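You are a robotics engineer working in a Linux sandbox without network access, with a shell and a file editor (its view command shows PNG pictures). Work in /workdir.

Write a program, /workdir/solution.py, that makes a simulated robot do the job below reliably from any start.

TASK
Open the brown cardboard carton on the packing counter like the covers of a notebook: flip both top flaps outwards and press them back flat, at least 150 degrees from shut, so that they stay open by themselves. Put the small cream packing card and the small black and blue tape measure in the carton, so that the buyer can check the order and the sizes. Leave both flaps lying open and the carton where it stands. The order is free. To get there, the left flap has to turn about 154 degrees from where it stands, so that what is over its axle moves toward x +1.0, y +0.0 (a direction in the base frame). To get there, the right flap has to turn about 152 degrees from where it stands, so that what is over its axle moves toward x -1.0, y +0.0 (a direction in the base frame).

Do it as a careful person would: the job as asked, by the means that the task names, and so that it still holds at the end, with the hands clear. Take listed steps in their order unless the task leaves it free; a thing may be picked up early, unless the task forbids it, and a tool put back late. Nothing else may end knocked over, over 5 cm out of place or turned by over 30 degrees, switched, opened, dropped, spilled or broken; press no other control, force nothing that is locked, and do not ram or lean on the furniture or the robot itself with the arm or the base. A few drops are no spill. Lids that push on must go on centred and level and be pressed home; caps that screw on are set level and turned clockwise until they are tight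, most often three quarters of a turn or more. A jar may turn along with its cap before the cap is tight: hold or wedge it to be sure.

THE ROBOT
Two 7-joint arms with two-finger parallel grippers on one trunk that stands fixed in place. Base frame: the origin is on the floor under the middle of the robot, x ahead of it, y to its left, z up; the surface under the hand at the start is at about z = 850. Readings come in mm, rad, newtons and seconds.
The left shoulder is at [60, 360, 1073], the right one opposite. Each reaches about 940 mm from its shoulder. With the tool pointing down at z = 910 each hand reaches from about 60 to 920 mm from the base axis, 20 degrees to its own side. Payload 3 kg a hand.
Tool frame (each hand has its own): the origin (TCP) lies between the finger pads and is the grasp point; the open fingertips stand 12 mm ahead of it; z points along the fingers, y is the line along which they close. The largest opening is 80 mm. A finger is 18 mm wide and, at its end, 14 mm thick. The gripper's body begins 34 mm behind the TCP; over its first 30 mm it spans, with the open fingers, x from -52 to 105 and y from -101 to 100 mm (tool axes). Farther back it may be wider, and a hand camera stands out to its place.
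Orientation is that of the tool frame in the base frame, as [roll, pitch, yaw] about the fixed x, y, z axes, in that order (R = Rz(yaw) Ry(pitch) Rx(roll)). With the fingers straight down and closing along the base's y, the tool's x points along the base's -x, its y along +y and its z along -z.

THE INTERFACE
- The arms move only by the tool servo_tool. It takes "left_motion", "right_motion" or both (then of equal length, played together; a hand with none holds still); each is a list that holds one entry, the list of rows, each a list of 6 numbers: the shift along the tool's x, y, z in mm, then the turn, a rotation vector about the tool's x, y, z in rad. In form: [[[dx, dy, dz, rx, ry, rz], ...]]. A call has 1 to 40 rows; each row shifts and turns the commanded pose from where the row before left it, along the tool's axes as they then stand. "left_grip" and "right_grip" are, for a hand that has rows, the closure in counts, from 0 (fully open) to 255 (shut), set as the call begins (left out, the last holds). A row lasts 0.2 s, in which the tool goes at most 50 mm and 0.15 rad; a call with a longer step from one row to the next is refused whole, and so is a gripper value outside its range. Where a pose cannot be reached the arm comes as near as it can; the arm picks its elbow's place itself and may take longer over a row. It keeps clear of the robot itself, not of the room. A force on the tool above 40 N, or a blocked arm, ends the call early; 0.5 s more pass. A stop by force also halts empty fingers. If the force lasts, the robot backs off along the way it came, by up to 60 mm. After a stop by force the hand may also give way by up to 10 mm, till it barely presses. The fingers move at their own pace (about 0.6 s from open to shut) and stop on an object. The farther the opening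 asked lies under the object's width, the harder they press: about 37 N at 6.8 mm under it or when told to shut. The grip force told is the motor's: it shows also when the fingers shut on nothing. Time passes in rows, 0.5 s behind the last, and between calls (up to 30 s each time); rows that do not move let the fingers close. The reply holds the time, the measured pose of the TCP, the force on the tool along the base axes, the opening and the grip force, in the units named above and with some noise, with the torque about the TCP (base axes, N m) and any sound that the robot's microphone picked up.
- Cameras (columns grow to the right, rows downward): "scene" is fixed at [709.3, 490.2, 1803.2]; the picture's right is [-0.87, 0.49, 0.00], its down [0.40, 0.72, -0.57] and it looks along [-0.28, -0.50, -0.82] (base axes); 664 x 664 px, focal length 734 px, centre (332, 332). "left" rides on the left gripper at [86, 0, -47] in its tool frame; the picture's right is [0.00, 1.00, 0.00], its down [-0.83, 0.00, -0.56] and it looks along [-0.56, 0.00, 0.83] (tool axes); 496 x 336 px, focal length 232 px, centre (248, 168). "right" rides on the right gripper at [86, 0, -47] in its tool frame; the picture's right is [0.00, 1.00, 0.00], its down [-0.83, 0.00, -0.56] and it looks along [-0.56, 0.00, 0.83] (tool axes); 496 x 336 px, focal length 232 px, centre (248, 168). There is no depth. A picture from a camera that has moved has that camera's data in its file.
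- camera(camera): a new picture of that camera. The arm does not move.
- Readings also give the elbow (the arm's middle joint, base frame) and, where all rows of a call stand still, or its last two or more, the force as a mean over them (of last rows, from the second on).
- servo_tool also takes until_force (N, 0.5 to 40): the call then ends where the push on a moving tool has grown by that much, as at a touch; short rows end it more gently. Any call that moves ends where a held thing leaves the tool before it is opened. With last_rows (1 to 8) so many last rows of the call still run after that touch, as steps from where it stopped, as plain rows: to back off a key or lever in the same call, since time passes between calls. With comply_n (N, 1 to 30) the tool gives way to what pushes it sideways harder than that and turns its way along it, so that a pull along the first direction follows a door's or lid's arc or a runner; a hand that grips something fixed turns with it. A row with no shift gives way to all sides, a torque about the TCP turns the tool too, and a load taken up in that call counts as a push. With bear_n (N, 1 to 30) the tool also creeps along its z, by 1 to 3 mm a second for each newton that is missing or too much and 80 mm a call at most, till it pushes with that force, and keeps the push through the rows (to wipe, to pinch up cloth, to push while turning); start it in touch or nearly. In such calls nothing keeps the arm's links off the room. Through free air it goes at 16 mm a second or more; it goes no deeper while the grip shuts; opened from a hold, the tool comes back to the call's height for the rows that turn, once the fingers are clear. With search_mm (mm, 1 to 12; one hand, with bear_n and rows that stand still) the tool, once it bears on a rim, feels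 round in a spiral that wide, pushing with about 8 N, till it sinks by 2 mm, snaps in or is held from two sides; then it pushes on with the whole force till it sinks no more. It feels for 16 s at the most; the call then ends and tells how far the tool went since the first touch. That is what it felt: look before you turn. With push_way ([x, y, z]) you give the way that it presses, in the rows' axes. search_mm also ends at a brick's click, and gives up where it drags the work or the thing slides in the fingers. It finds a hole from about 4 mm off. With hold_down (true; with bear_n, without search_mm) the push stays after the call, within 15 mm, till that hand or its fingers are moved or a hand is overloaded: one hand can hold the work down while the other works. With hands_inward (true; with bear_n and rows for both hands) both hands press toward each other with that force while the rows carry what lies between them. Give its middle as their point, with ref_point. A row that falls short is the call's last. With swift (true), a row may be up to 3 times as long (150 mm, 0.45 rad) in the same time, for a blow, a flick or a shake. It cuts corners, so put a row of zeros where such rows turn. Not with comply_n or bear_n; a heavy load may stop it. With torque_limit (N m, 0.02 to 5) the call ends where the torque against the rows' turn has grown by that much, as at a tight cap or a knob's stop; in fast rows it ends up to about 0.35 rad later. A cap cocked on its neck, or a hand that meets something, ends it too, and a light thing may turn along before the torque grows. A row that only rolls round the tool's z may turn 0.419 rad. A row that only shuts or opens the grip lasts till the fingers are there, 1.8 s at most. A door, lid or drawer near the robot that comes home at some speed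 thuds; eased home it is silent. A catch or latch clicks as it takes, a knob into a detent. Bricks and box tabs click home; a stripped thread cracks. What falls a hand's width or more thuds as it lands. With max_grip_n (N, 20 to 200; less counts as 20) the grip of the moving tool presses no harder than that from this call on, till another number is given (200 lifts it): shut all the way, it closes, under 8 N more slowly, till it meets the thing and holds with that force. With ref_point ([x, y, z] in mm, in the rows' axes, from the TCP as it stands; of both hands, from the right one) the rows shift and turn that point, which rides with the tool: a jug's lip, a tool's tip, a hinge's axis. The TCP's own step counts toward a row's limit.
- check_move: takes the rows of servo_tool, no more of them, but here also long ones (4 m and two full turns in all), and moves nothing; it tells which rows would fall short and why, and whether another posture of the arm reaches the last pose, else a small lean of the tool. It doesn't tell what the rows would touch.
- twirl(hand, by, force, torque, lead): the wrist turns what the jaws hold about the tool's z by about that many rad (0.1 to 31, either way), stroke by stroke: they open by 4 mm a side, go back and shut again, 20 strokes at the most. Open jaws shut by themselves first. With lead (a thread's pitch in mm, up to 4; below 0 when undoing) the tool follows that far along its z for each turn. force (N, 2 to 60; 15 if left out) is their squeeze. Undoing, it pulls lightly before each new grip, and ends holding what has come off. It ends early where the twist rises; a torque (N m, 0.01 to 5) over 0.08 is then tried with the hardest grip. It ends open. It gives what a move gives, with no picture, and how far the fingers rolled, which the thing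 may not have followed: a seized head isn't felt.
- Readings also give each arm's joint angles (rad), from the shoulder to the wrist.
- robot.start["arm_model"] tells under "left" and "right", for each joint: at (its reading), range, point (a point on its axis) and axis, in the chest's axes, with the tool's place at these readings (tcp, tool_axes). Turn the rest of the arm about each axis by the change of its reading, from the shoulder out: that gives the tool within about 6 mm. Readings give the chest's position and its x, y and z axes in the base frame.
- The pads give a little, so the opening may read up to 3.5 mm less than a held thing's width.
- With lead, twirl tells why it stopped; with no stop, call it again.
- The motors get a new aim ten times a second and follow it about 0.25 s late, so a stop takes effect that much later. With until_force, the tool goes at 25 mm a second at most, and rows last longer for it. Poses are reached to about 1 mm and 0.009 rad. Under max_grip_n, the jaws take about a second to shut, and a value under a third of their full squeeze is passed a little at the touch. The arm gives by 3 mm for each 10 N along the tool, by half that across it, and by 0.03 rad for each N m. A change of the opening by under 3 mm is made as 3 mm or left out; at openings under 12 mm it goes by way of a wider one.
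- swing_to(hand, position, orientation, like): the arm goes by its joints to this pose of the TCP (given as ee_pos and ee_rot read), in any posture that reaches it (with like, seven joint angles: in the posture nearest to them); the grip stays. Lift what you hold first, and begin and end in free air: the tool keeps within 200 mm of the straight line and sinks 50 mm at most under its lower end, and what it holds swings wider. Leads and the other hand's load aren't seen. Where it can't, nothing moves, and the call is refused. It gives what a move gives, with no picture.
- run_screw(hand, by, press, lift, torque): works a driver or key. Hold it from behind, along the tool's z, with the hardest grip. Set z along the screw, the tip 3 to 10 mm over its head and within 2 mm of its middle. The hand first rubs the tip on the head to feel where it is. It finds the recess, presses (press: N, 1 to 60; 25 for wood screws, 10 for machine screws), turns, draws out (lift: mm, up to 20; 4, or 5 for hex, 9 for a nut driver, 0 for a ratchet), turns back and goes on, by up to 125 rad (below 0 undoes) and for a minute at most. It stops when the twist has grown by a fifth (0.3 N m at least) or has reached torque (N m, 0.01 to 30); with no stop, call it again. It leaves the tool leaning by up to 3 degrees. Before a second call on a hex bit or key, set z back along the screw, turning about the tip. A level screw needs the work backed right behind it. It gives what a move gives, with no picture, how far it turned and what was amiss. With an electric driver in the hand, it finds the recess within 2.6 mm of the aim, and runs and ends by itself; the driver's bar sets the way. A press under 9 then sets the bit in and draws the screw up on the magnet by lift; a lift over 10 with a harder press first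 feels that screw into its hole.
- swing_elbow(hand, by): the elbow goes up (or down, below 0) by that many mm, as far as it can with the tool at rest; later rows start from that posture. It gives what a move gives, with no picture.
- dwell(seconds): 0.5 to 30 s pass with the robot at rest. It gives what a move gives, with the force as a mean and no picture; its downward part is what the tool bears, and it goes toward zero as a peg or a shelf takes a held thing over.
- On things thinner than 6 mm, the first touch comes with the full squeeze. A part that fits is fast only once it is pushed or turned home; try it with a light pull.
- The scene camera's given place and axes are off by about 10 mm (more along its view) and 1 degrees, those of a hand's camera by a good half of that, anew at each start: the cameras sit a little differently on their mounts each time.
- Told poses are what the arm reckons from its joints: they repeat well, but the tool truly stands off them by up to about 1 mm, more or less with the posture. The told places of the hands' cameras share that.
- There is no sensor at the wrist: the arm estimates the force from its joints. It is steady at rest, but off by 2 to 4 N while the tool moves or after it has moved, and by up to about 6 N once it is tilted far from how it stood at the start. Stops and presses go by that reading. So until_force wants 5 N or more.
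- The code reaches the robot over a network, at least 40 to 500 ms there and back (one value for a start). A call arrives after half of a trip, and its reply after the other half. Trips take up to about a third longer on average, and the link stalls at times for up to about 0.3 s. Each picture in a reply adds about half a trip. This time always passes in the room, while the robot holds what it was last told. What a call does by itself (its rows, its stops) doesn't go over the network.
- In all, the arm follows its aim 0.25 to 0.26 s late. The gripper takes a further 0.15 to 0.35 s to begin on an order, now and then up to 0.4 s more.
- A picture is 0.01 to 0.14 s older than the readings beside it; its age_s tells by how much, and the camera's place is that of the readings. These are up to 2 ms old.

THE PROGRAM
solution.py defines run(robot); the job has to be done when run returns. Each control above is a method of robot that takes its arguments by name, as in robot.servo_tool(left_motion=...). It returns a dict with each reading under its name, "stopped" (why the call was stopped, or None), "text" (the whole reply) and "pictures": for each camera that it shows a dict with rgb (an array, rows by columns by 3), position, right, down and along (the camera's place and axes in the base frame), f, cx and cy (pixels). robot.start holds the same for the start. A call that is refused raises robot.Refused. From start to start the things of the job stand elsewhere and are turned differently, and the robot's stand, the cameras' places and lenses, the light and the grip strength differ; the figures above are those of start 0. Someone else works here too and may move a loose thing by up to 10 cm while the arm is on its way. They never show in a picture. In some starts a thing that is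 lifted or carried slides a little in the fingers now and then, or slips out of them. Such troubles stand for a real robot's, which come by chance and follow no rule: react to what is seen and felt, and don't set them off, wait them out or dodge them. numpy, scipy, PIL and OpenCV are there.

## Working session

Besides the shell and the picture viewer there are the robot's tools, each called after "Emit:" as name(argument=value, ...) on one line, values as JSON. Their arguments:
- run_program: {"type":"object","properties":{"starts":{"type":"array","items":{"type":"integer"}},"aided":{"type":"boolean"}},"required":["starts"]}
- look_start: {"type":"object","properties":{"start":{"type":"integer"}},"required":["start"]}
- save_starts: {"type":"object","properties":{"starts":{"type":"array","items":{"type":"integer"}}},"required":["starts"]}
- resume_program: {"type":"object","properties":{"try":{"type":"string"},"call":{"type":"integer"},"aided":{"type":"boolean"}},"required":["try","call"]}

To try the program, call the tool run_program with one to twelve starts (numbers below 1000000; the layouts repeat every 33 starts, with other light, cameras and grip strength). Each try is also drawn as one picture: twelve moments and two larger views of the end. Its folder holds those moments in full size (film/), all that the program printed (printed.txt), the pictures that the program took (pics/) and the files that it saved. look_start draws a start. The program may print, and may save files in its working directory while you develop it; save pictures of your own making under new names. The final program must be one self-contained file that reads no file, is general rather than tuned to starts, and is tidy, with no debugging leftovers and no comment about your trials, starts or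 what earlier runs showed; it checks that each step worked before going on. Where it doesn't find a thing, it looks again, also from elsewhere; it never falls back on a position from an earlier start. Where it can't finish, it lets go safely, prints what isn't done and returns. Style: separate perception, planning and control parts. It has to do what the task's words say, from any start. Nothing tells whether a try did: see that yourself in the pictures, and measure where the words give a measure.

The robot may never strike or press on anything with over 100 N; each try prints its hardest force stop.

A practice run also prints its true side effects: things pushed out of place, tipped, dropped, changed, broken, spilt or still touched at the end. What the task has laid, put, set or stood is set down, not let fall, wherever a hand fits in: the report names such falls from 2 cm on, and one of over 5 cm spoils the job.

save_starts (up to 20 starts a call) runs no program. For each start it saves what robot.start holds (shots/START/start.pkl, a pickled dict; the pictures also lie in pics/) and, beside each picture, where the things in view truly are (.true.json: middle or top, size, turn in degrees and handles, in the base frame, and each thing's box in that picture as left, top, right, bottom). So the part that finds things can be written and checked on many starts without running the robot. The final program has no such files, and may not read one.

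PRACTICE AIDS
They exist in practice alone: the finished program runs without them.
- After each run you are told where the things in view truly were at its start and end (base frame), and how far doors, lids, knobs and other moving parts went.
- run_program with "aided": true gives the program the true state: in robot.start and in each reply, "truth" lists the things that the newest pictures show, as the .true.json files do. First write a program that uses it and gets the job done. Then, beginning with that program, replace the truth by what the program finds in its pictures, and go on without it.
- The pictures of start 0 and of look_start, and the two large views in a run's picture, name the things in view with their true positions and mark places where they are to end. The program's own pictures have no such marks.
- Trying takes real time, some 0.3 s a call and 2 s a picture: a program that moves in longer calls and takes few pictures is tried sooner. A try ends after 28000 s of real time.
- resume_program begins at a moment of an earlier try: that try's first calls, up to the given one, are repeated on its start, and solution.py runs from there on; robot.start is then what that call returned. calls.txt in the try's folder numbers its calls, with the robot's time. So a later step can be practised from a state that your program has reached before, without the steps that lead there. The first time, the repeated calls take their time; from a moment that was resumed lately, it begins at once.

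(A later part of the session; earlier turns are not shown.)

View /workdir/dev/m0.png

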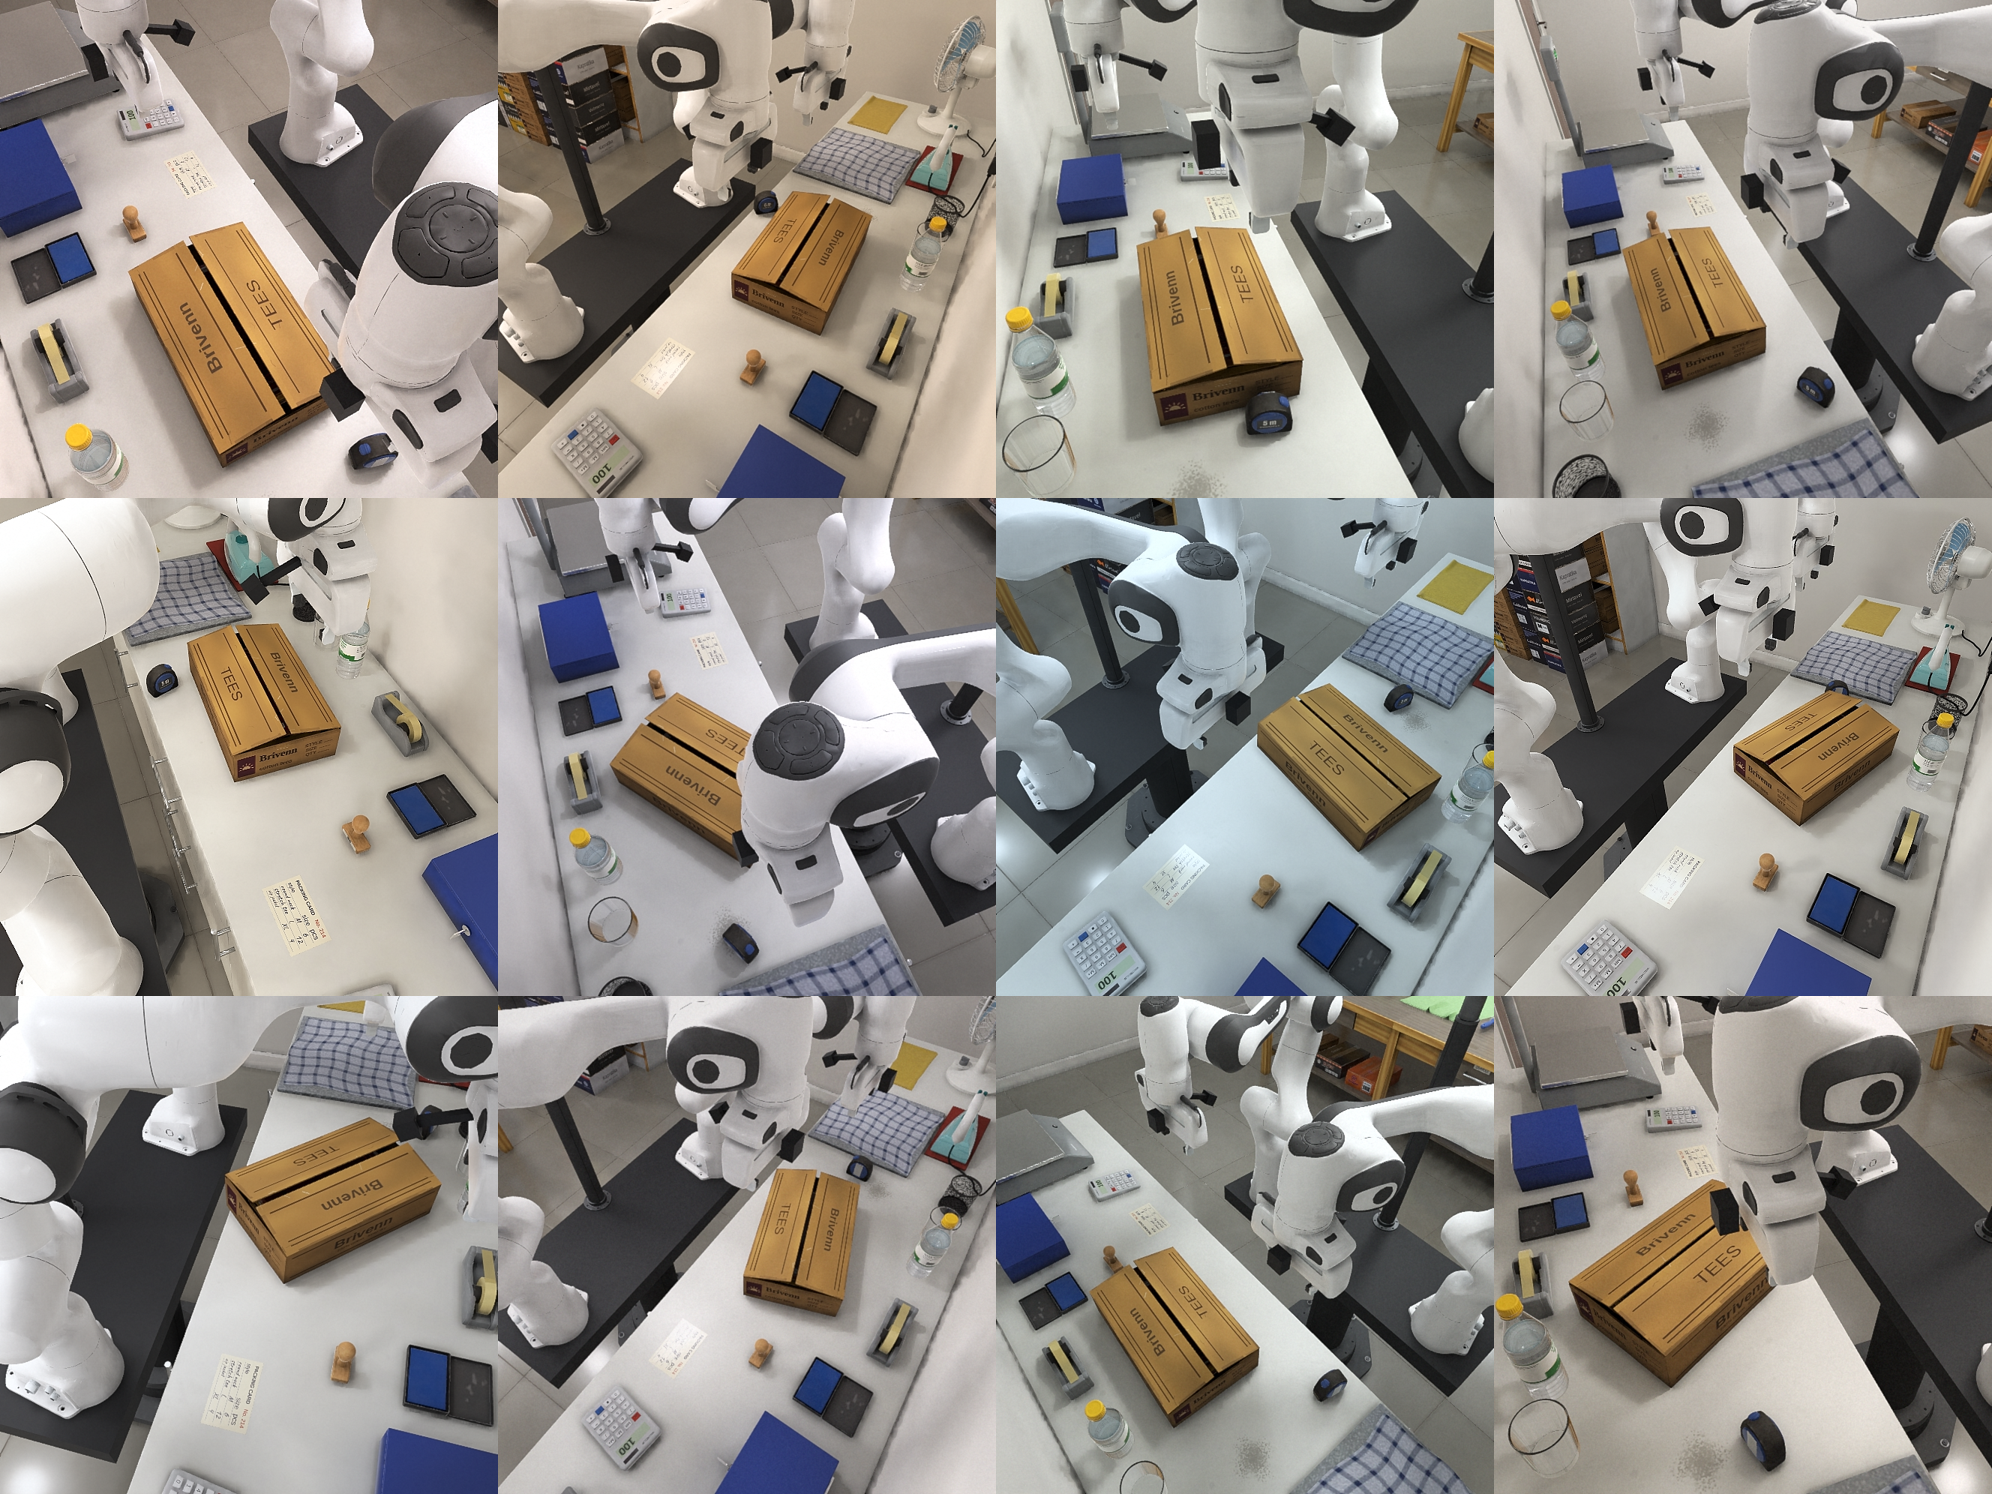

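View /workdir/dev/m12.png

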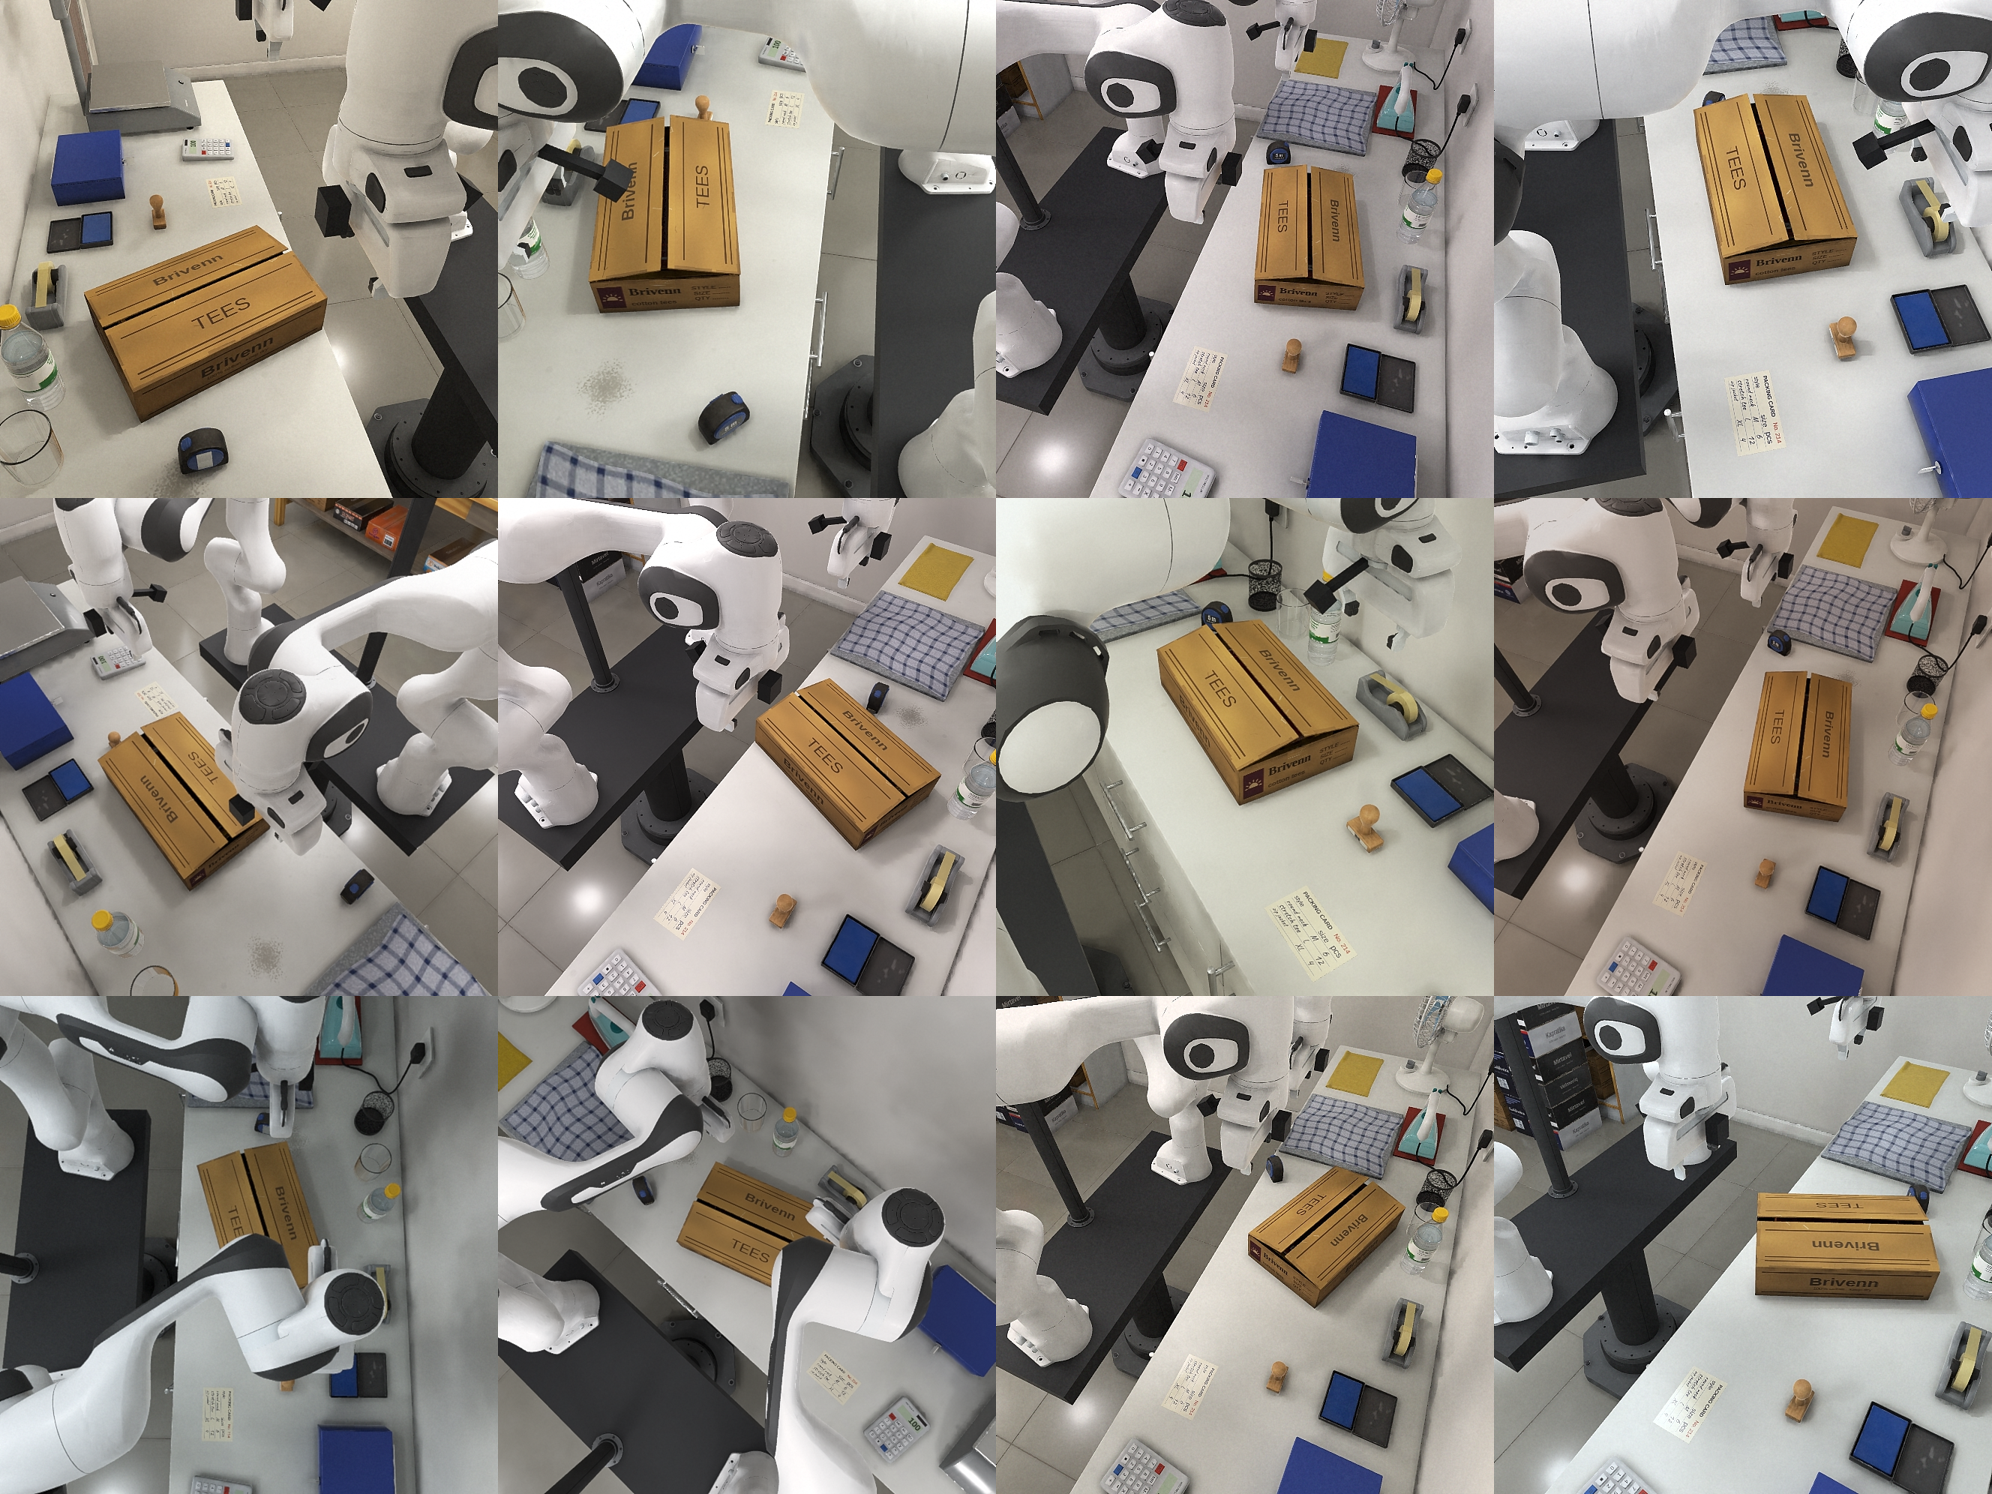

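View /workdir/dev/m24.png

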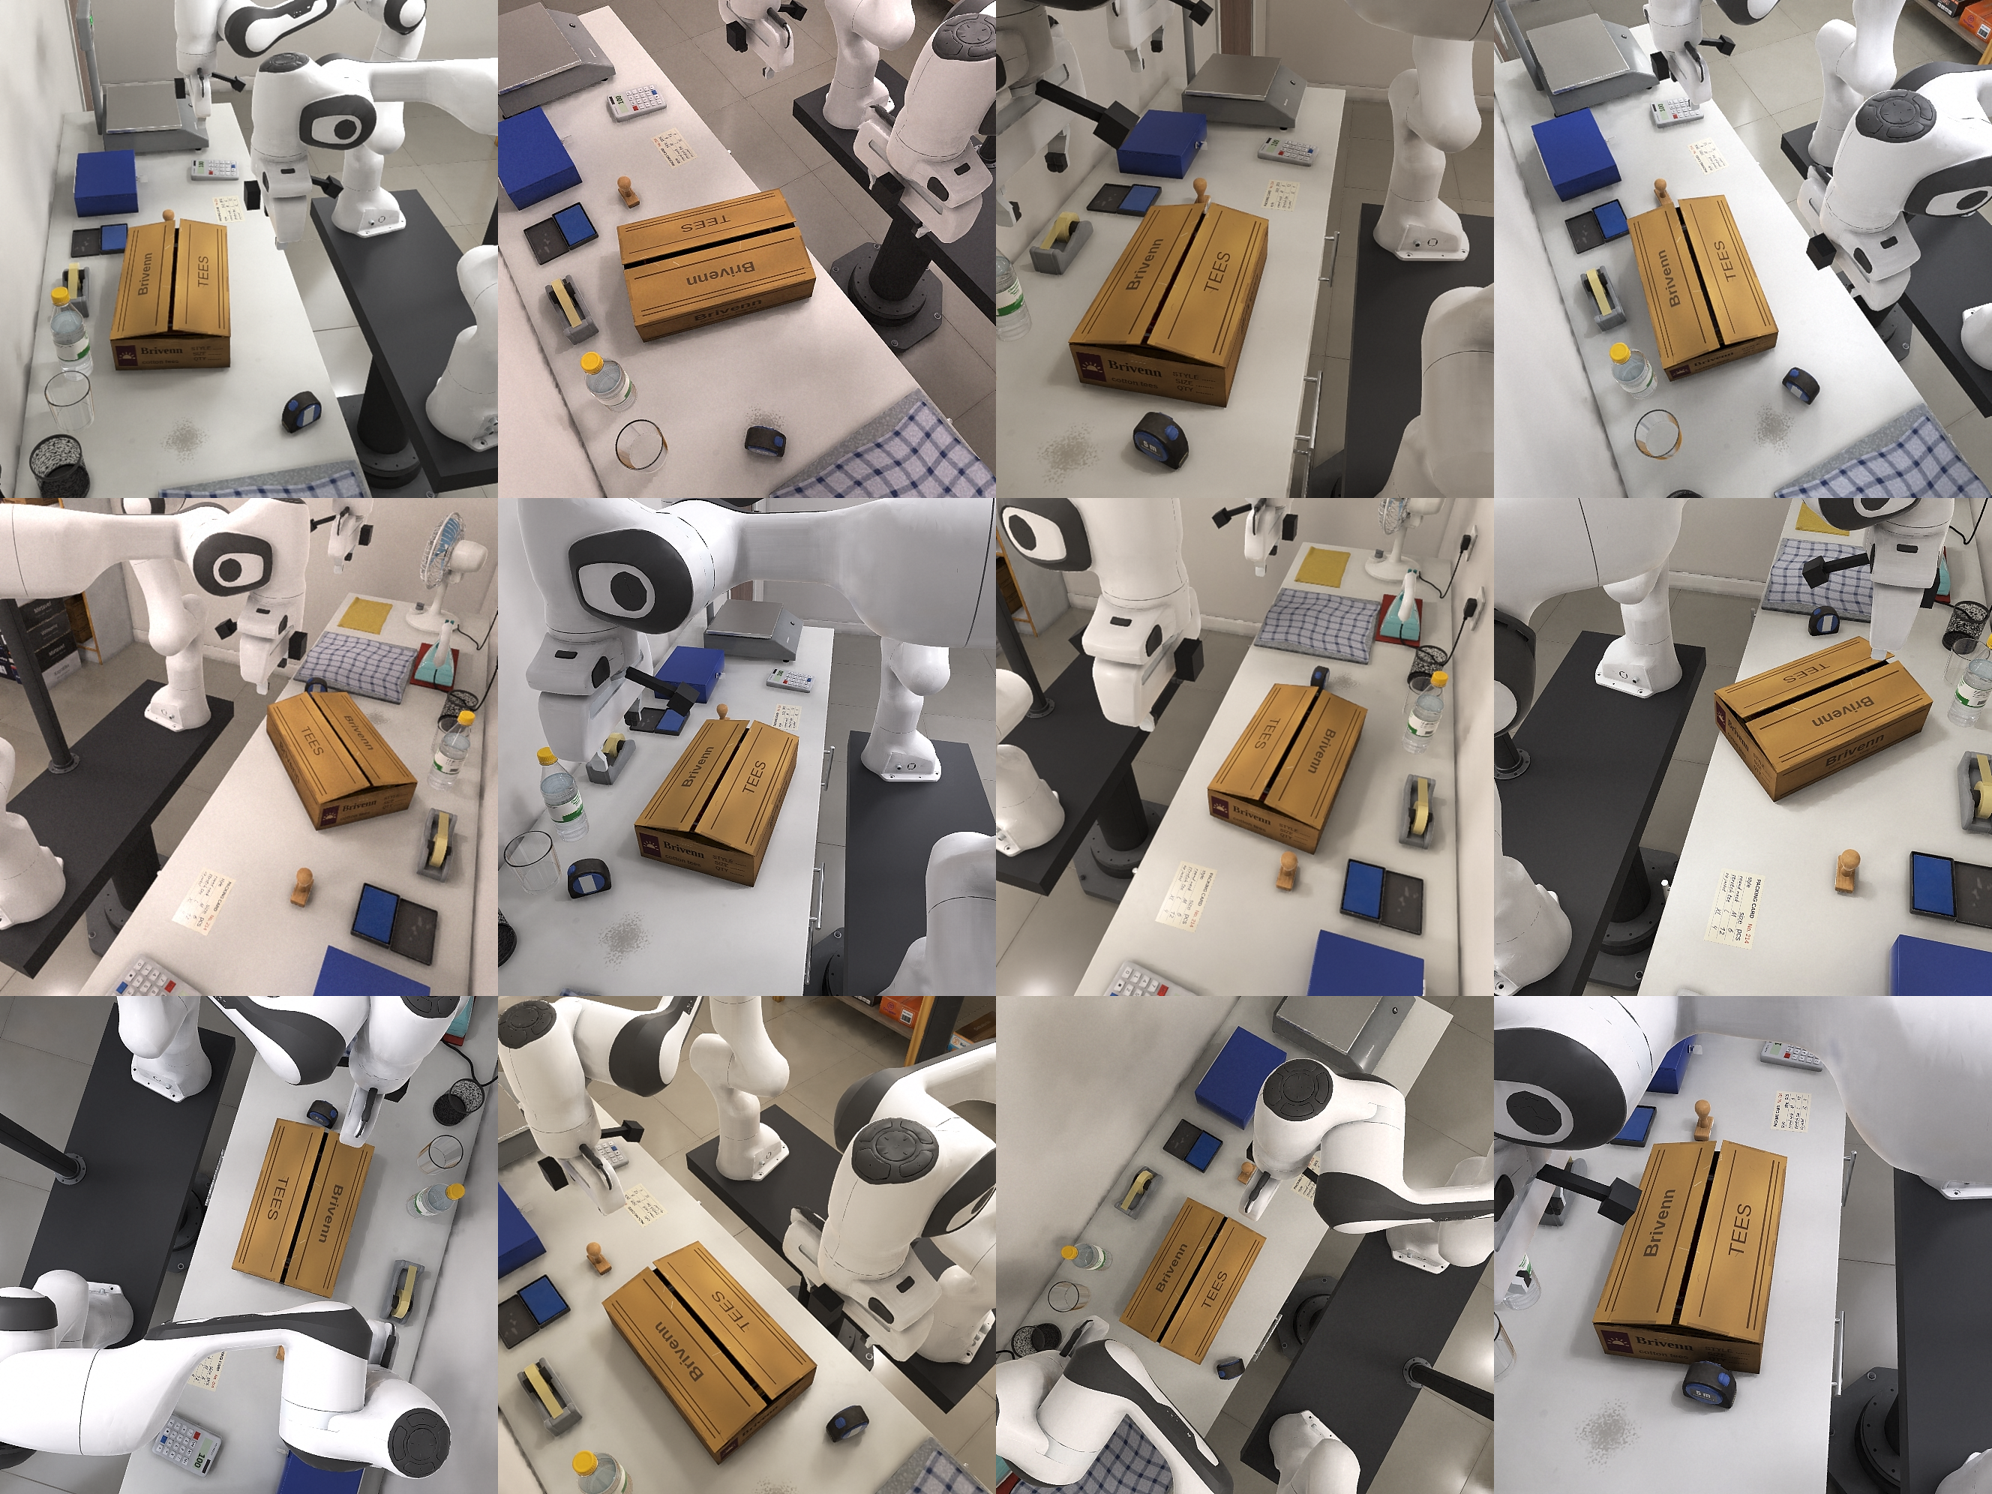

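```bash
cd /workdir; cat > dev/lib.py <<'E'
import numpy as np, pickle
from scipy.spatial.transform import Rotation as Rot
np.set_printoptions(precision=1, suppress=True, linewidth=200)
UP=np.array([0,0,1.])
def unit(v): v=np.asarray(v,float); return v/np.linalg.norm(v)
def frame(z,x):
    z=unit(z); x=np.asarray(x,float); x=unit(x-z*(x@z)); return np.column_stack([x,np.cross(z,x),z])
def rz(a): return Rot.from_rotvec([0,0,a]).as_matrix()
def hd(a): return np.array([np.cos(a),np.sin(a),0.])
class Bot:
    def __init__(s,robot):
        s.r=robot; s.last=robot.start; s.truth={}; s.note(robot.start); s.shots=[]
    def note(s,rep):
        if 'left_ee_pos' in rep: s.last=rep
        t=rep.get('truth')
        if t:
            if isinstance(t,dict): t=t.get('things',t)
            for x in t: s.truth[x['name']]=x
        return rep
    def T(s,k):
        return [t for n,t in s.truth.items() if k in n][0]
    def pose(s,h): return np.array(s.last[h+'_ee_pos'],float),Rot.from_euler('xyz',s.last[h+'_ee_rot']).as_matrix()
    def rows(s,h,way,mm=40,rad=0.13):
        p,R=s.pose(h); rows=[]
        for q,Q in way:
            q=np.asarray(q,float); Q=R if Q is None else Q
            w=Rot.from_matrix(R.T@Q).as_rotvec()
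            n=max(1,int(np.ceil(max(np.linalg.norm(q-p)/mm,np.linalg.norm(w)/rad))))
            d=(q-p)/n; S=Rot.from_rotvec(w/n).as_matrix()
            for i in range(n):
                rows.append([float(v) for v in np.r_[R.T@d,w/n]]); R=R@S
            p=q
        return rows
    def move(s,h,way,mm=40,rad=0.13,grip=None,tag='',**kw):
        rows=s.rows(h,way,mm,rad)
        for i in range(0,len(rows),40):
            a={h+'_motion':[rows[i:i+40]]}
            if grip is not None: a[h+'_grip']=int(grip)
            rep=s.note(s.r.servo_tool(**a,**kw))
            if rep['stopped']: break
        p,R=s.pose(h)
        print(tag,h,'t',rep['time'],'p',p,'err',p-way[-1][0],'F',rep[h+'_ft_force'],'w',rep[h+'_gripper_width'],'q',rep[h+'_joint angles'],'stop',rep['stopped'],list(rep.get('pictures',{})))
        return rep
    def grip(s,h,g,n=4,**kw):
        rep=s.note(s.r.servo_tool(**{h+'_motion':[[[0.]*6]*n],h+'_grip':int(g)},**kw))
        print('grip',h,g,rep[h+'_gripper_width'],rep[h+'_grasp_force'],rep[h+'_ft_force'],rep['stopped'])
        return rep
    def look(s,c):
        rep=s.note(s.r.camera(camera=c)); return rep['pictures'][c]
    def flaps(s):
        s.look('scene'); print('   flaps',s.T('left flap')['now'],s.T('right flap')['now'],s.T('carton')['centre'],s.T('carton')['yaw'])
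E
cat > dev/e1.py <<'E'
def run(robot):
    b=Bot(robot)
    print(type(robot.start.get('truth')))
    c=np.array(b.T('carton')['centre'])
    b.move('left',[([400,520,1260],None)])
    h='right'
    b.grip(h,255)
    print(b.last['text'])
    for name in ['right flap','left flap']:
        f=b.T(name); H=np.array(f['pivot']); u=unit((H-c)*[1,1,0])
        def ori(t):
            t=np.radians(t); return frame(u*np.sin(t)-UP*np.cos(t),u)
        def at(du,z,t):
            R=ori(t); return (H+u*du+UP*z-R[:,2]*12,R)
        p,R=b.pose(h)
        if name=='left flap':
            b.move(h,[(p*[1,1,0]+[0,0,1120],None)])
            b.move(h,[(c*[1,1,0]+[0,0,1120],frame(-UP,hd(a))) for a in np.radians([180,240,300,360])])
        b.move(h,[at(-135,130,35)],tag='above')
        b.look(h)
        b.move(h,[at(-135,40,35)],tag='pre')
        b.move(h,[at(-135,12,35)],mm=8,tag='down')
        b.look(h); b.flaps()
        b.move(h,[at(-110,12,35)],mm=6,tag='under')
        b.look(h); b.flaps()
        for a0,a1 in [(10,30),(30,60),(60,90),(90,130),(130,160)]:
            way=[]
            for a in np.linspace(a0,a1,5)[1:]:
                r=np.interp(a,[10,40,90,160],[106,95,90,85]); t=np.interp(a,[0,90,160],[35,30,20])
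                way.append(at(-r*np.cos(np.radians(a)),r*np.sin(np.radians(a)),t))
            b.move(h,way,mm=12,tag=f'arc{a1}')
            b.flaps()
        for z in [24,20,16]:
            b.move(h,[at(80,z,20)],mm=3,tag=f'press{z}',until_force=8)
            b.flaps()
        b.look(h)
        b.move(h,[at(80,130,20)],mm=15,tag='up')
        b.flaps()
        b.note(robot.dwell(seconds=10)); b.flaps()
    b.move(h,[(c*[1,1,0]+[0,0,1200],frame(hd(0)*.56-UP*.83,hd(0)))]); b.look(h)
E
cat dev/lib.py dev/e1.py > solution.py
```

```text
(no output)
```

Emit:
run_program(starts=[0], aided=true)

```text
start 0: the program ran to its end; ended at 91 s after 66 calls; force stops 0; side effects: none; picture: runs/003_start0/film.png
truly, at the start (base frame, mm): left flap middle [582.0, 100.0, 952.0], turned to 10.8 degrees (shut 0.0, open 170.0); right flap middle [458.0, 100.0, 954.0], turned to 12.9 degrees (shut 0.0, open 170.0); packing card middle [410.0, -320.0, 850.0], turned -90.0 degrees; unsealed red-marked Brivenn t-shirt carton middle [520.0, 100.0, 895.0], turned -180.0 degrees; tape measure middle [413.0, 384.0, 883.0], turned -16.0 degrees; rubber stamp middle [580.0, -230.0, 889.0], turned -90.0 degrees; lid middle [800.0, 200.0, 1060.0], turned -90.0 degrees; bagged t-shirt middle [518.0, 98.0, 917.0]; ink pad middle [760.0, -220.0, 858.0], turned -90.0 degrees
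truly, at the end (base frame, mm): left flap middle [577.0, 100.0, 942.0], turned to 0.5 degrees (shut 0.0, open 170.0); right flap middle [340.0, 100.0, 951.0], turned to 170.0 degrees (shut 0.0, open 170.0); packing card middle [410.0, -320.0, 850.0], turned -90.0 degrees; unsealed red-marked Brivenn t-shirt carton middle [516.0, 100.0, 895.0], turned 180.0 degrees; tape measure middle [413.0, 384.0, 883.0], turned -16.0 degrees; bagged t-shirt middle [516.0, 98.0, 917.0]; bagged t-shirt middle [517.0, 100.0, 892.0]; lid middle [800.0, 200.0, 1060.0], turned -90.0 degrees; bagged t-shirt middle [518.0, 103.0, 867.0]; water bottle middle [800.0, 200.0, 956.0], turned -90.0 degrees; handkerchief middle [479.0, 682.0, 863.0], its own corners [[654.0, 498.0, 865.0], [658.0, 834.0, 862.0], [323.0, 852.0, 864.0], [319.0, 515.0, 863.0]], 100% lying open; tabletop ironing board middle [480.0, 680.0, 856.0], turned 90.0 degrees
truly, parts that move: left flap turns from 0 (shut) to 170 (open) degrees: 10.8 at the start, 0.5 to 10.8 on the way, 0.5 at the end; right flap turns from 0 (shut) to 170 (open) degrees: 12.9 at the start, 12.9 to 170 on the way, 170 at the end; top packing counter drawer slides from 0 (shut) to 488 (open) mm: 0 at the start, 0 to 0 on the way, 0 at the end
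w 0.0 q [0.382, 0.258, 0.52, 2.08, -1.038, 0.684, -1.489] stop None []
down right t 55.4 p [493.   99.4 961.9] err [ 0.9 -0.6 -0.9] F [-0.5, 0.3, -0.1] w 0.0 q [0.398, 0.312, 0.496, 2.082, -1.117, 0.661, -1.419] stop None []
   flaps 0.5 170.0 [516.0, 100.0, 895.0] 180.0
under right t 57.7 p [516.9  99.4 963.9] err [-0.2 -0.6  1.1] F [-0.7, 0.0, -1.7] w 0.0 q [0.387, 0.349, 0.48, 2.03, -1.127, 0.66, -1.459] stop None []
   flaps 0.5 170.0 [516.0, 100.0, 895.0] 180.0
arc30 right t 60.0 p [541.6  99.8 999.9] err [-0.4 -0.2 -0.5] F [-1.9, 0.9, -2.5] w 0.0 q [0.339, 0.335, 0.511, 1.962, -0.981, 0.689, -1.621] stop None []
   flaps 0.5 170.0 [516.0, 100.0, 895.0] 180.0
arc60 right t 62.6 p [ 581.6  100.1 1031.6] err [ 0.4  0.1 -0.2] F [-0.5, 1.8, -3.3] w 0.0 q [0.304, 0.374, 0.524, 1.836, -0.885, 0.744, -1.777] stop None []
   flaps 0.5 170.0 [516.0, 100.0, 895.0] 180.0
arc90 right t 64.9 p [ 627.8  100.2 1041.5] err [-0.2  0.2  0.1] F [-1.1, 1.9, -1.6] w 0.0 q [0.295, 0.476, 0.52, 1.665, -0.836, 0.815, -1.906] stop None []
   flaps 0.5 170.0 [516.0, 100.0, 895.0] 180.0
arc130 right t 67.5 p [ 684.9  100.4 1019. ] err [-0.2  0.4  0.3] F [-0.5, 1.2, -0.8] w 0.0 q [0.288, 0.67, 0.522, 1.414, -0.754, 0.897, -2.07] stop None []
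   flaps 0.5 170.0 [516.0, 100.0, 895.0] 180.0
arc160 right t 69.3 p [709.7 100.1 980.8] err [-0.1  0.1 -0.5] F [-0.2, -1.1, 0.8] w 0.0 q [0.307, 0.813, 0.515, 1.253, -0.716, 0.962, -2.149] stop None []
   flaps 0.5 170.0 [516.0, 100.0, 895.0] 180.0
press24 right t 70.8 p [710.6  99.3 976.2] err [ 0.7 -0.7 -0.1] F [-0.5, -0.3, -0.5] w 0.0 q [0.307, 0.82, 0.511, 1.257, -0.719, 0.953, -2.145] stop None []
   flaps 0.5 170.0 [516.0, 100.0, 895.0] 180.0
press20 right t 72.3 p [709.9 100.3 972.1] err [ 0.   0.3 -0.2] F [-0.3, 0.4, -0.5] w 0.0 q [0.309, 0.824, 0.51, 1.258, -0.721, 0.948, -2.14] stop None []
   flaps 0.5 170.0 [516.0, 100.0, 895.0] 180.0
press16 right t 74.0 p [709.6 100.1 968.4] err [-0.3  0.1  0.1] F [-0.5, 0.4, -0.3] w 0.0 q [0.305, 0.824, 0.508, 1.271, -0.724, 0.929, -2.133] stop None []
   flaps 0.5 170.0 [516.0, 100.0, 895.0] 180.0
up right t 76.9 p [ 709.3  100.4 1082.5] err [-0.6  0.4  0.2] F [0.2, -0.3, -2.7] w 0.0 q [0.323, 0.745, 0.548, 1.112, -0.646, 1.148, -2.236] stop None []
   flaps 0.5 170.0 [516.0, 100.0, 895.0] 180.0
   flaps 0.5 170.0 [516.0, 100.0, 895.0] 180.0
 right t 90.2 p [ 521.1   98.6 1199.5] err [ 1.1 -1.4 -0.5] F [0.7, -0.2, -2.0] w 0.0 q [0.255, 0.075, 0.646, 1.803, -0.609, 0.97, -1.981] stop None []
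```

```bash
cd /workdir; ls runs/003_start0 runs/003_start0/pics | head -60 | tr '\n' ' '; head -c 5500 runs/003_start0/printed.txt
```

```text
runs/003_start0: calls.txt film film.png pics printed.txt solution.py  runs/003_start0/pics: 000_left.json 000_left.png 000_right.json 000_right.png 000_scene.json 000_scene.png 005_right.json 005_right.png 008_right.json 008_right.png 009_scene.json 009_scene.png 011_right.json 011_right.png 012_scene.json 012_scene.png 014_scene.json 014_scene.png 016_scene.json 016_scene.png 018_scene.json 018_scene.png 020_scene.json 020_scene.png 022_scene.json 022_scene.png 024_scene.json 024_scene.png 026_scene.json 026_scene.png 028_scene.json 028_scene.png 029_right.json 029_right.png 031_scene.json 031_scene.png 034_scene.json 034_scene.png 039_right.json 039_right.png 042_right.json 042_right.png 044_scene.json 044_scene.png 046_right.json 046_right.png 047_scene.json 047_scene.png 049_scene.json 049_scene.png 051_scene.json <class 'list'>
 left t 1.7 p [ 399.7  520.4 1260. ] err [-0.3  0.4  0. ] F [0.0, -0.6, 0.2] w 79.9 q [-0.119, -0.576, -0.229, 2.128, -0.12, 1.578, -0.312] stop None []
grip right 255 0.0 28.1 [-1.2, 0.2, -0.1] None
time: 3.8
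left_ee_pos: [400.1, 520.1, 1260.2]
left_ee_rot: [-3.142, 0.002, -3.142]
left_ft_force: [0.1, -0.3, -0.1]
left_mean force: [-0.01, -0.18, -0.25]
left_moment: [-0.17, 0.02, -0.07]
left_gripper_width: 79.9
left_grasp_force: 0.0
left_joint angles: [-0.119, -0.574, -0.225, 2.126, -0.122, 1.578, -0.311]
left_elbow: [-45.9, 366.1, 1382.0]
right_ee_pos: [536.9, -184.1, 1243.4]
right_ee_rot: [3.142, 0.0, -3.14]
right_ft_force: [-1.2, 0.2, -0.1]
right_mean force: [-1.22, 0.25, -0.08]
right_moment: [0.1, -0.03, -0.11]
right_gripper_width: 0.0
right_grasp_force: 28.1
right_joint angles: [0.251, -0.161, 0.093, 1.808, 0.014, 1.494, 0.34]
right_elbow: [88.0, -345.0, 1398.0]
right joints allow a turn about the tool's z of: [1.745, -4.014]
chest position: [0.1, -0.1, 1072.9]
chest axes: [[1.0, 0.0, 0.0], [0.0, 1.0, 0.0], [0.0, 0.0, 1.0]]
above right t 6.3 p [ 541.9   99.8 1081.4] err [-1.  -0.2  0.6] F [-1.3, -2.3, -0.3] w 0.0 q [0.51, 0.853, 0.274, 0.777, 0.211, 1.986, 0.778] stop None []
pre right t 7.9 p [543.3  99.5 990.6] err [ 0.4 -0.5 -0.2] F [-0.9, -1.5, -0.3] w 0.0 q [0.496, 0.843, 0.258, 1.025, 0.199, 1.772, 0.707] stop None []
down right t 9.4 p [543.5  99.9 962.9] err [ 0.6 -0.1  0.1] F [0.8, 0.3, -0.2] w 0.0 q [0.496, 0.857, 0.253, 1.066, 0.195, 1.714, 0.691] stop None []
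   flaps 2.0 12.9 [520.0, 100.0, 895.0] -180.0
under right t 11.8 p [516.5 100.2 961.9] err [-1.4  0.2 -0.9] F [-0.8, -1.8, -1.2] w 0.0 q [0.494, 0.75, 0.264, 1.255, 0.211, 1.62, 0.689] stop None []
   flaps 1.0 15.6 [519.0, 100.0, 895.0] 180.0
arc30 right t 14.1 p [ 494.5  100.1 1001.6] err [1.5 0.1 1.2] F [2.0, -3.0, -0.1] w 0.0 q [0.496, 0.632, 0.274, 1.351, 0.23, 1.614, 0.721] stop None []
   flaps 0.8 37.7 [516.0, 100.0, 895.0] 180.0
arc60 right t 16.7 p [ 453.2   99.8 1030.4] err [-0.6 -0.2 -1.4] F [0.2, -1.3, -1.9] w 0.0 q [0.508, 0.476, 0.293, 1.52, 0.246, 1.56, 0.744] stop None []
   flaps 0.7 65.0 [516.0, 100.0, 895.0] 180.0
arc90 right t 19.1 p [ 407.1   99.9 1041. ] err [ 0.1 -0.1 -0.4] F [-0.5, -0.6, -0.8] w 0.0 q [0.522, 0.344, 0.318, 1.695, 0.279, 1.484, 0.763] stop None []
   flaps 0.7 93.4 [516.0, 100.0, 895.0] 180.0
arc130 right t 21.9 p [ 350.3   99.9 1019.2] err [ 0.4 -0.1  0.5] F [0.3, -1.4, -0.3] w 0.0 q [0.569, 0.199, 0.351, 1.946, 0.278, 1.279, 0.806] stop None []
   flaps 0.6 131.7 [516.0, 100.0, 895.0] 180.0
arc160 right t 23.9 p [324.2 100.3 981.3] err [-1.   0.3 -0. ] F [-0.4, -0.8, -0.2] w 0.0 q [0.606, 0.176, 0.37, 2.079, 0.248, 1.115, 0.843] stop None []
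   flaps 0.6 161.0 [516.0, 100.0, 895.0] 180.0
press24 right t 25.4 p [325.8  99.3 976.7] err [ 0.7 -0.7  0.4] F [-0.4, -0.3, 0.3] w 0.0 q [0.604, 0.178, 0.368, 2.091, 0.25, 1.094, 0.833] stop None []
   flaps 0.6 164.1 [516.0, 100.0, 895.0] 180.0
press20 right t 26.8 p [324.9  99.9 972. ] err [-0.2 -0.1 -0.3] F [-0.2, -1.2, -0.9] w 0.0 q [0.607, 0.19, 0.368, 2.087, 0.246, 1.093, 0.84] stop None []
   flaps 0.5 167.7 [516.0, 100.0, 895.0] 180.0
press16 right t 28.2 p [325.3 100.4 968.8] err [0.2 0.4 0.5] F [0.4, -0.2, 1.6] w 0.0 q [0.607, 0.192, 0.37, 2.096, 0.248, 1.075, 0.834] stop None []
   flaps 0.5 170.0 [516.0, 100.0, 895.0] 180.0
up right t 31.1 p [ 325.2   99.8 1081.1] err [ 0.1 -0.2 -1.2] F [-0.3, -1.2, -0.7] w 0.0 q [0.585, 0.065, 0.37, 1.95, 0.272, 1.349, 0.869] stop None []
   flaps 0.5 170.0 [516.0, 100.0, 895.0] 180.0
   flaps 0.5 170.0 [516.0, 100.0, 895.0] 180.0
 right t 43.4 p [ 325.3  100.  1120.6] err [0.3 0.2 0.6] F [0.0, -1.4, -0.6] w 0.0 q [0.581, 0.042, 0.37, 1.876, 0.274, 1.442, 0.887] stop None []
 right t 50.5 p [ 519.6  100.4 1119.8] err [-0.4  0.4 -0.2] F [-1.9, -1.1, -0.8] w 0.0 q [0.251, 0.351, 0.639, 1.55, -0.218, 1.309, -2.224] stop None []
above right t 52.3 p [ 492.1   99.1 1081. ] err [-0.  -0.9  0.2] F [-0.9, 1.2, -2.5] w 0.0 q [0.34, 0.112, 0.571, 2.042, -0.805, 0.766, -1.712] stop None []
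pre right t 53.9 p [491.5 101.2 991.7] err [-0.6  1.2  0.9] F [-1.4, 0.7, -1.2] w 0.0 q [0.382, 0.258, 0.52, 2.08, -1.038, 0.684, -1.489] stop None []
down right t 55.4 p [493.   99.4 961.9] err [ 0.9 -0.6 -0.9] F [-0.5, 0.3, -0.1] w 0.0 q [0.398, 0.312, 0.496, 2.082, -1.117, 0.661, -1.419] stop None []
   flaps 0.5 170.0 [516.0, 100.0, 895.0] 180.0
under right t 57.7 p [516.9  99.4 963.9] err [-0.2 -0.6  1.1] F [-0.7, 0.0, -1.7] w 0.0 q [0.387, 0.349, 0.48, 2.03, -1.127, 0.66, -1.459] stop None []
   flaps 0.5 170.0 [516.0, 100.0, 895.0] 180.0
arc30 right t 60.0 p [541.6  99.8 999.9] err [-0.4 -0.2 -0.5] F [-1.9, 0.9, -2.5] w 0.0 q [0.339, 0.335, 0.511, 1.962, -0.981, 0.689, -1.621] stop None []
   flaps 0.5 170.0 [516.0, 100.0, 895.0] 180.0
arc60 right t 62.6 p [ 581.6  100.1 1031.6] err [ 0.4  0.1 -0.2] F [-0.5, 1.8, -3.3] w 0.0 q [0.304, 0.374, 0.524, 1.836, -0.885, 0.744, -1.777] stop None []
   flaps 0.5 170.0 [516.0, 100.0, 895.0] 180.0
arc90 right t 64.9 p [ 627.8  100.2 1041.5] err [-0.2  0.2  0.1] F [-1.1, 1.9, -1.6] w 0.0 q [0.295, 0.476, 0.52, 1.665, -0.836, 0.815, -1.906] stop None []
   flaps 0.5 170.0 [516.0, 100.0, 895.0] 180.0
arc130 right t 67.5 p [ 684.9  100.4 1019. ] err [-0.2  0.4  0.3] F [-0.5, 1.2, -0.8] w 0.0 q [0.288, 0.67, 0.522, 1.414, -0.754, 0.897, -2.07] stop None []
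   flaps 0.5 170.0 [516.0, 100.0, 895.0] 180.0
arc160 right t 69.3 p [709.7 100.1 980.8] err [-0.1  0.1 -0.5] F [
```

View /workdir/runs/003_start0/film.png

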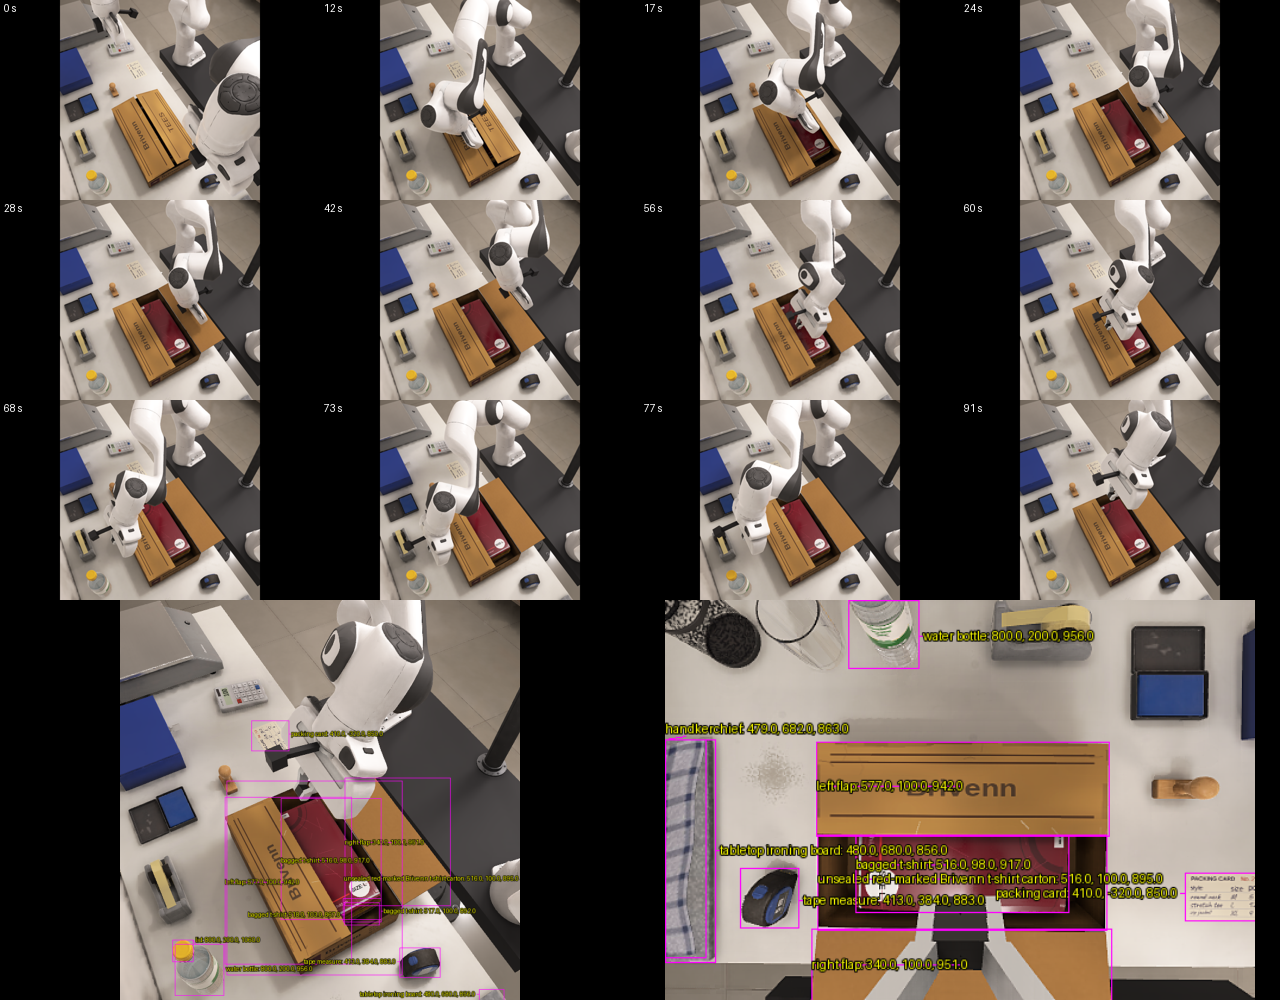

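```bash
cd /workdir; cat > dev/vis.py <<'E'
import json,numpy as np,cv2,glob,pickle
from PIL import Image
def load(path):
    j=json.load(open(path[:-4]+'.json')); p={k:(np.array(v) if isinstance(v,list) else v) for k,v in j.items()}
    p['rgb']=np.array(Image.open(path).convert('RGB')); return p
def proj(p,P):
    d=np.asarray(P,float)-p['position']; z=d@p['along']
    return np.stack([p['cx']+p['f']*(d@p['right'])/z,p['cy']+p['f']*(d@p['down'])/z],-1)
def back(p,uv,z):
    uv=np.asarray(uv,float); d=p['along']+(uv[...,:1]-p['cx'])/p['f']*p['right']+(uv[...,1:]-p['cy'])/p['f']*p['down']
    return p['position']+d*((z-p['position'][2])/d[...,2:])
def rect(p,x0,x1,y0,y1,z,s=2):
    X,Y=np.meshgrid(np.arange(x1,x0,-s),np.arange(y1,y0,-s),indexing='ij')
    uv=proj(p,np.stack([X,Y,X*0+z],-1)).astype(np.float32)-.5
    return cv2.remap(p['rgb'],uv[...,0],uv[...,1],cv2.INTER_LINEAR)
def sheet(ims,cols,out,scale=1):
    ims=[np.array(Image.open(i).convert('RGB')) if isinstance(i,str) else i for i in ims]
    ims=[cv2.resize(i,None,fx=scale,fy=scale,interpolation=cv2.INTER_AREA if scale<1 else cv2.INTER_CUBIC) for i in ims]
    h=max(i.shape[0] for i in ims); w=max(i.shape[1] for i in ims); r=(len(ims)+cols-1)//cols
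    S=np.zeros((r*h,cols*w,3),np.uint8)
    for k,i in enumerate(ims):
        if i.ndim==2: i=np.dstack([i]*3)
        S[k//cols*h:k//cols*h+i.shape[0],k%cols*w:k%cols*w+i.shape[1]]=i
    Image.fromarray(S).save(out)
E
cd dev; python3 -c "
from vis import *
import glob
fs=sorted(glob.glob('../runs/003_start0/pics/*right.png'))
print(fs)
p=pickle.load(open('../shots/34/start.pkl','rb'))['pictures']['scene']
r=rect(p,100,1000,-700,700,850,2.7)
for x in range(100,1001,100): cv2.putText(r,str(x),(0,int((1000-x)/2.7)),0,.4,(255,0,0)); cv2.line(r,(30,int((1000-x)/2.7)),(60,int((1000-x)/2.7)),(255,0,0))
sheet([fs[1],fs[2],fs[3],fs[5],fs[-1],r],3,'a.png')
"
```

```text
['../runs/003_start0/pics/000_right.png', '../runs/003_start0/pics/005_right.png', '../runs/003_start0/pics/008_right.png', '../runs/003_start0/pics/011_right.png', '../runs/003_start0/pics/029_right.png', '../runs/003_start0/pics/039_right.png', '../runs/003_start0/pics/042_right.png', '../runs/003_start0/pics/046_right.png', '../runs/003_start0/pics/064_right.png', '../runs/003_start0/pics/071_right.png']
```

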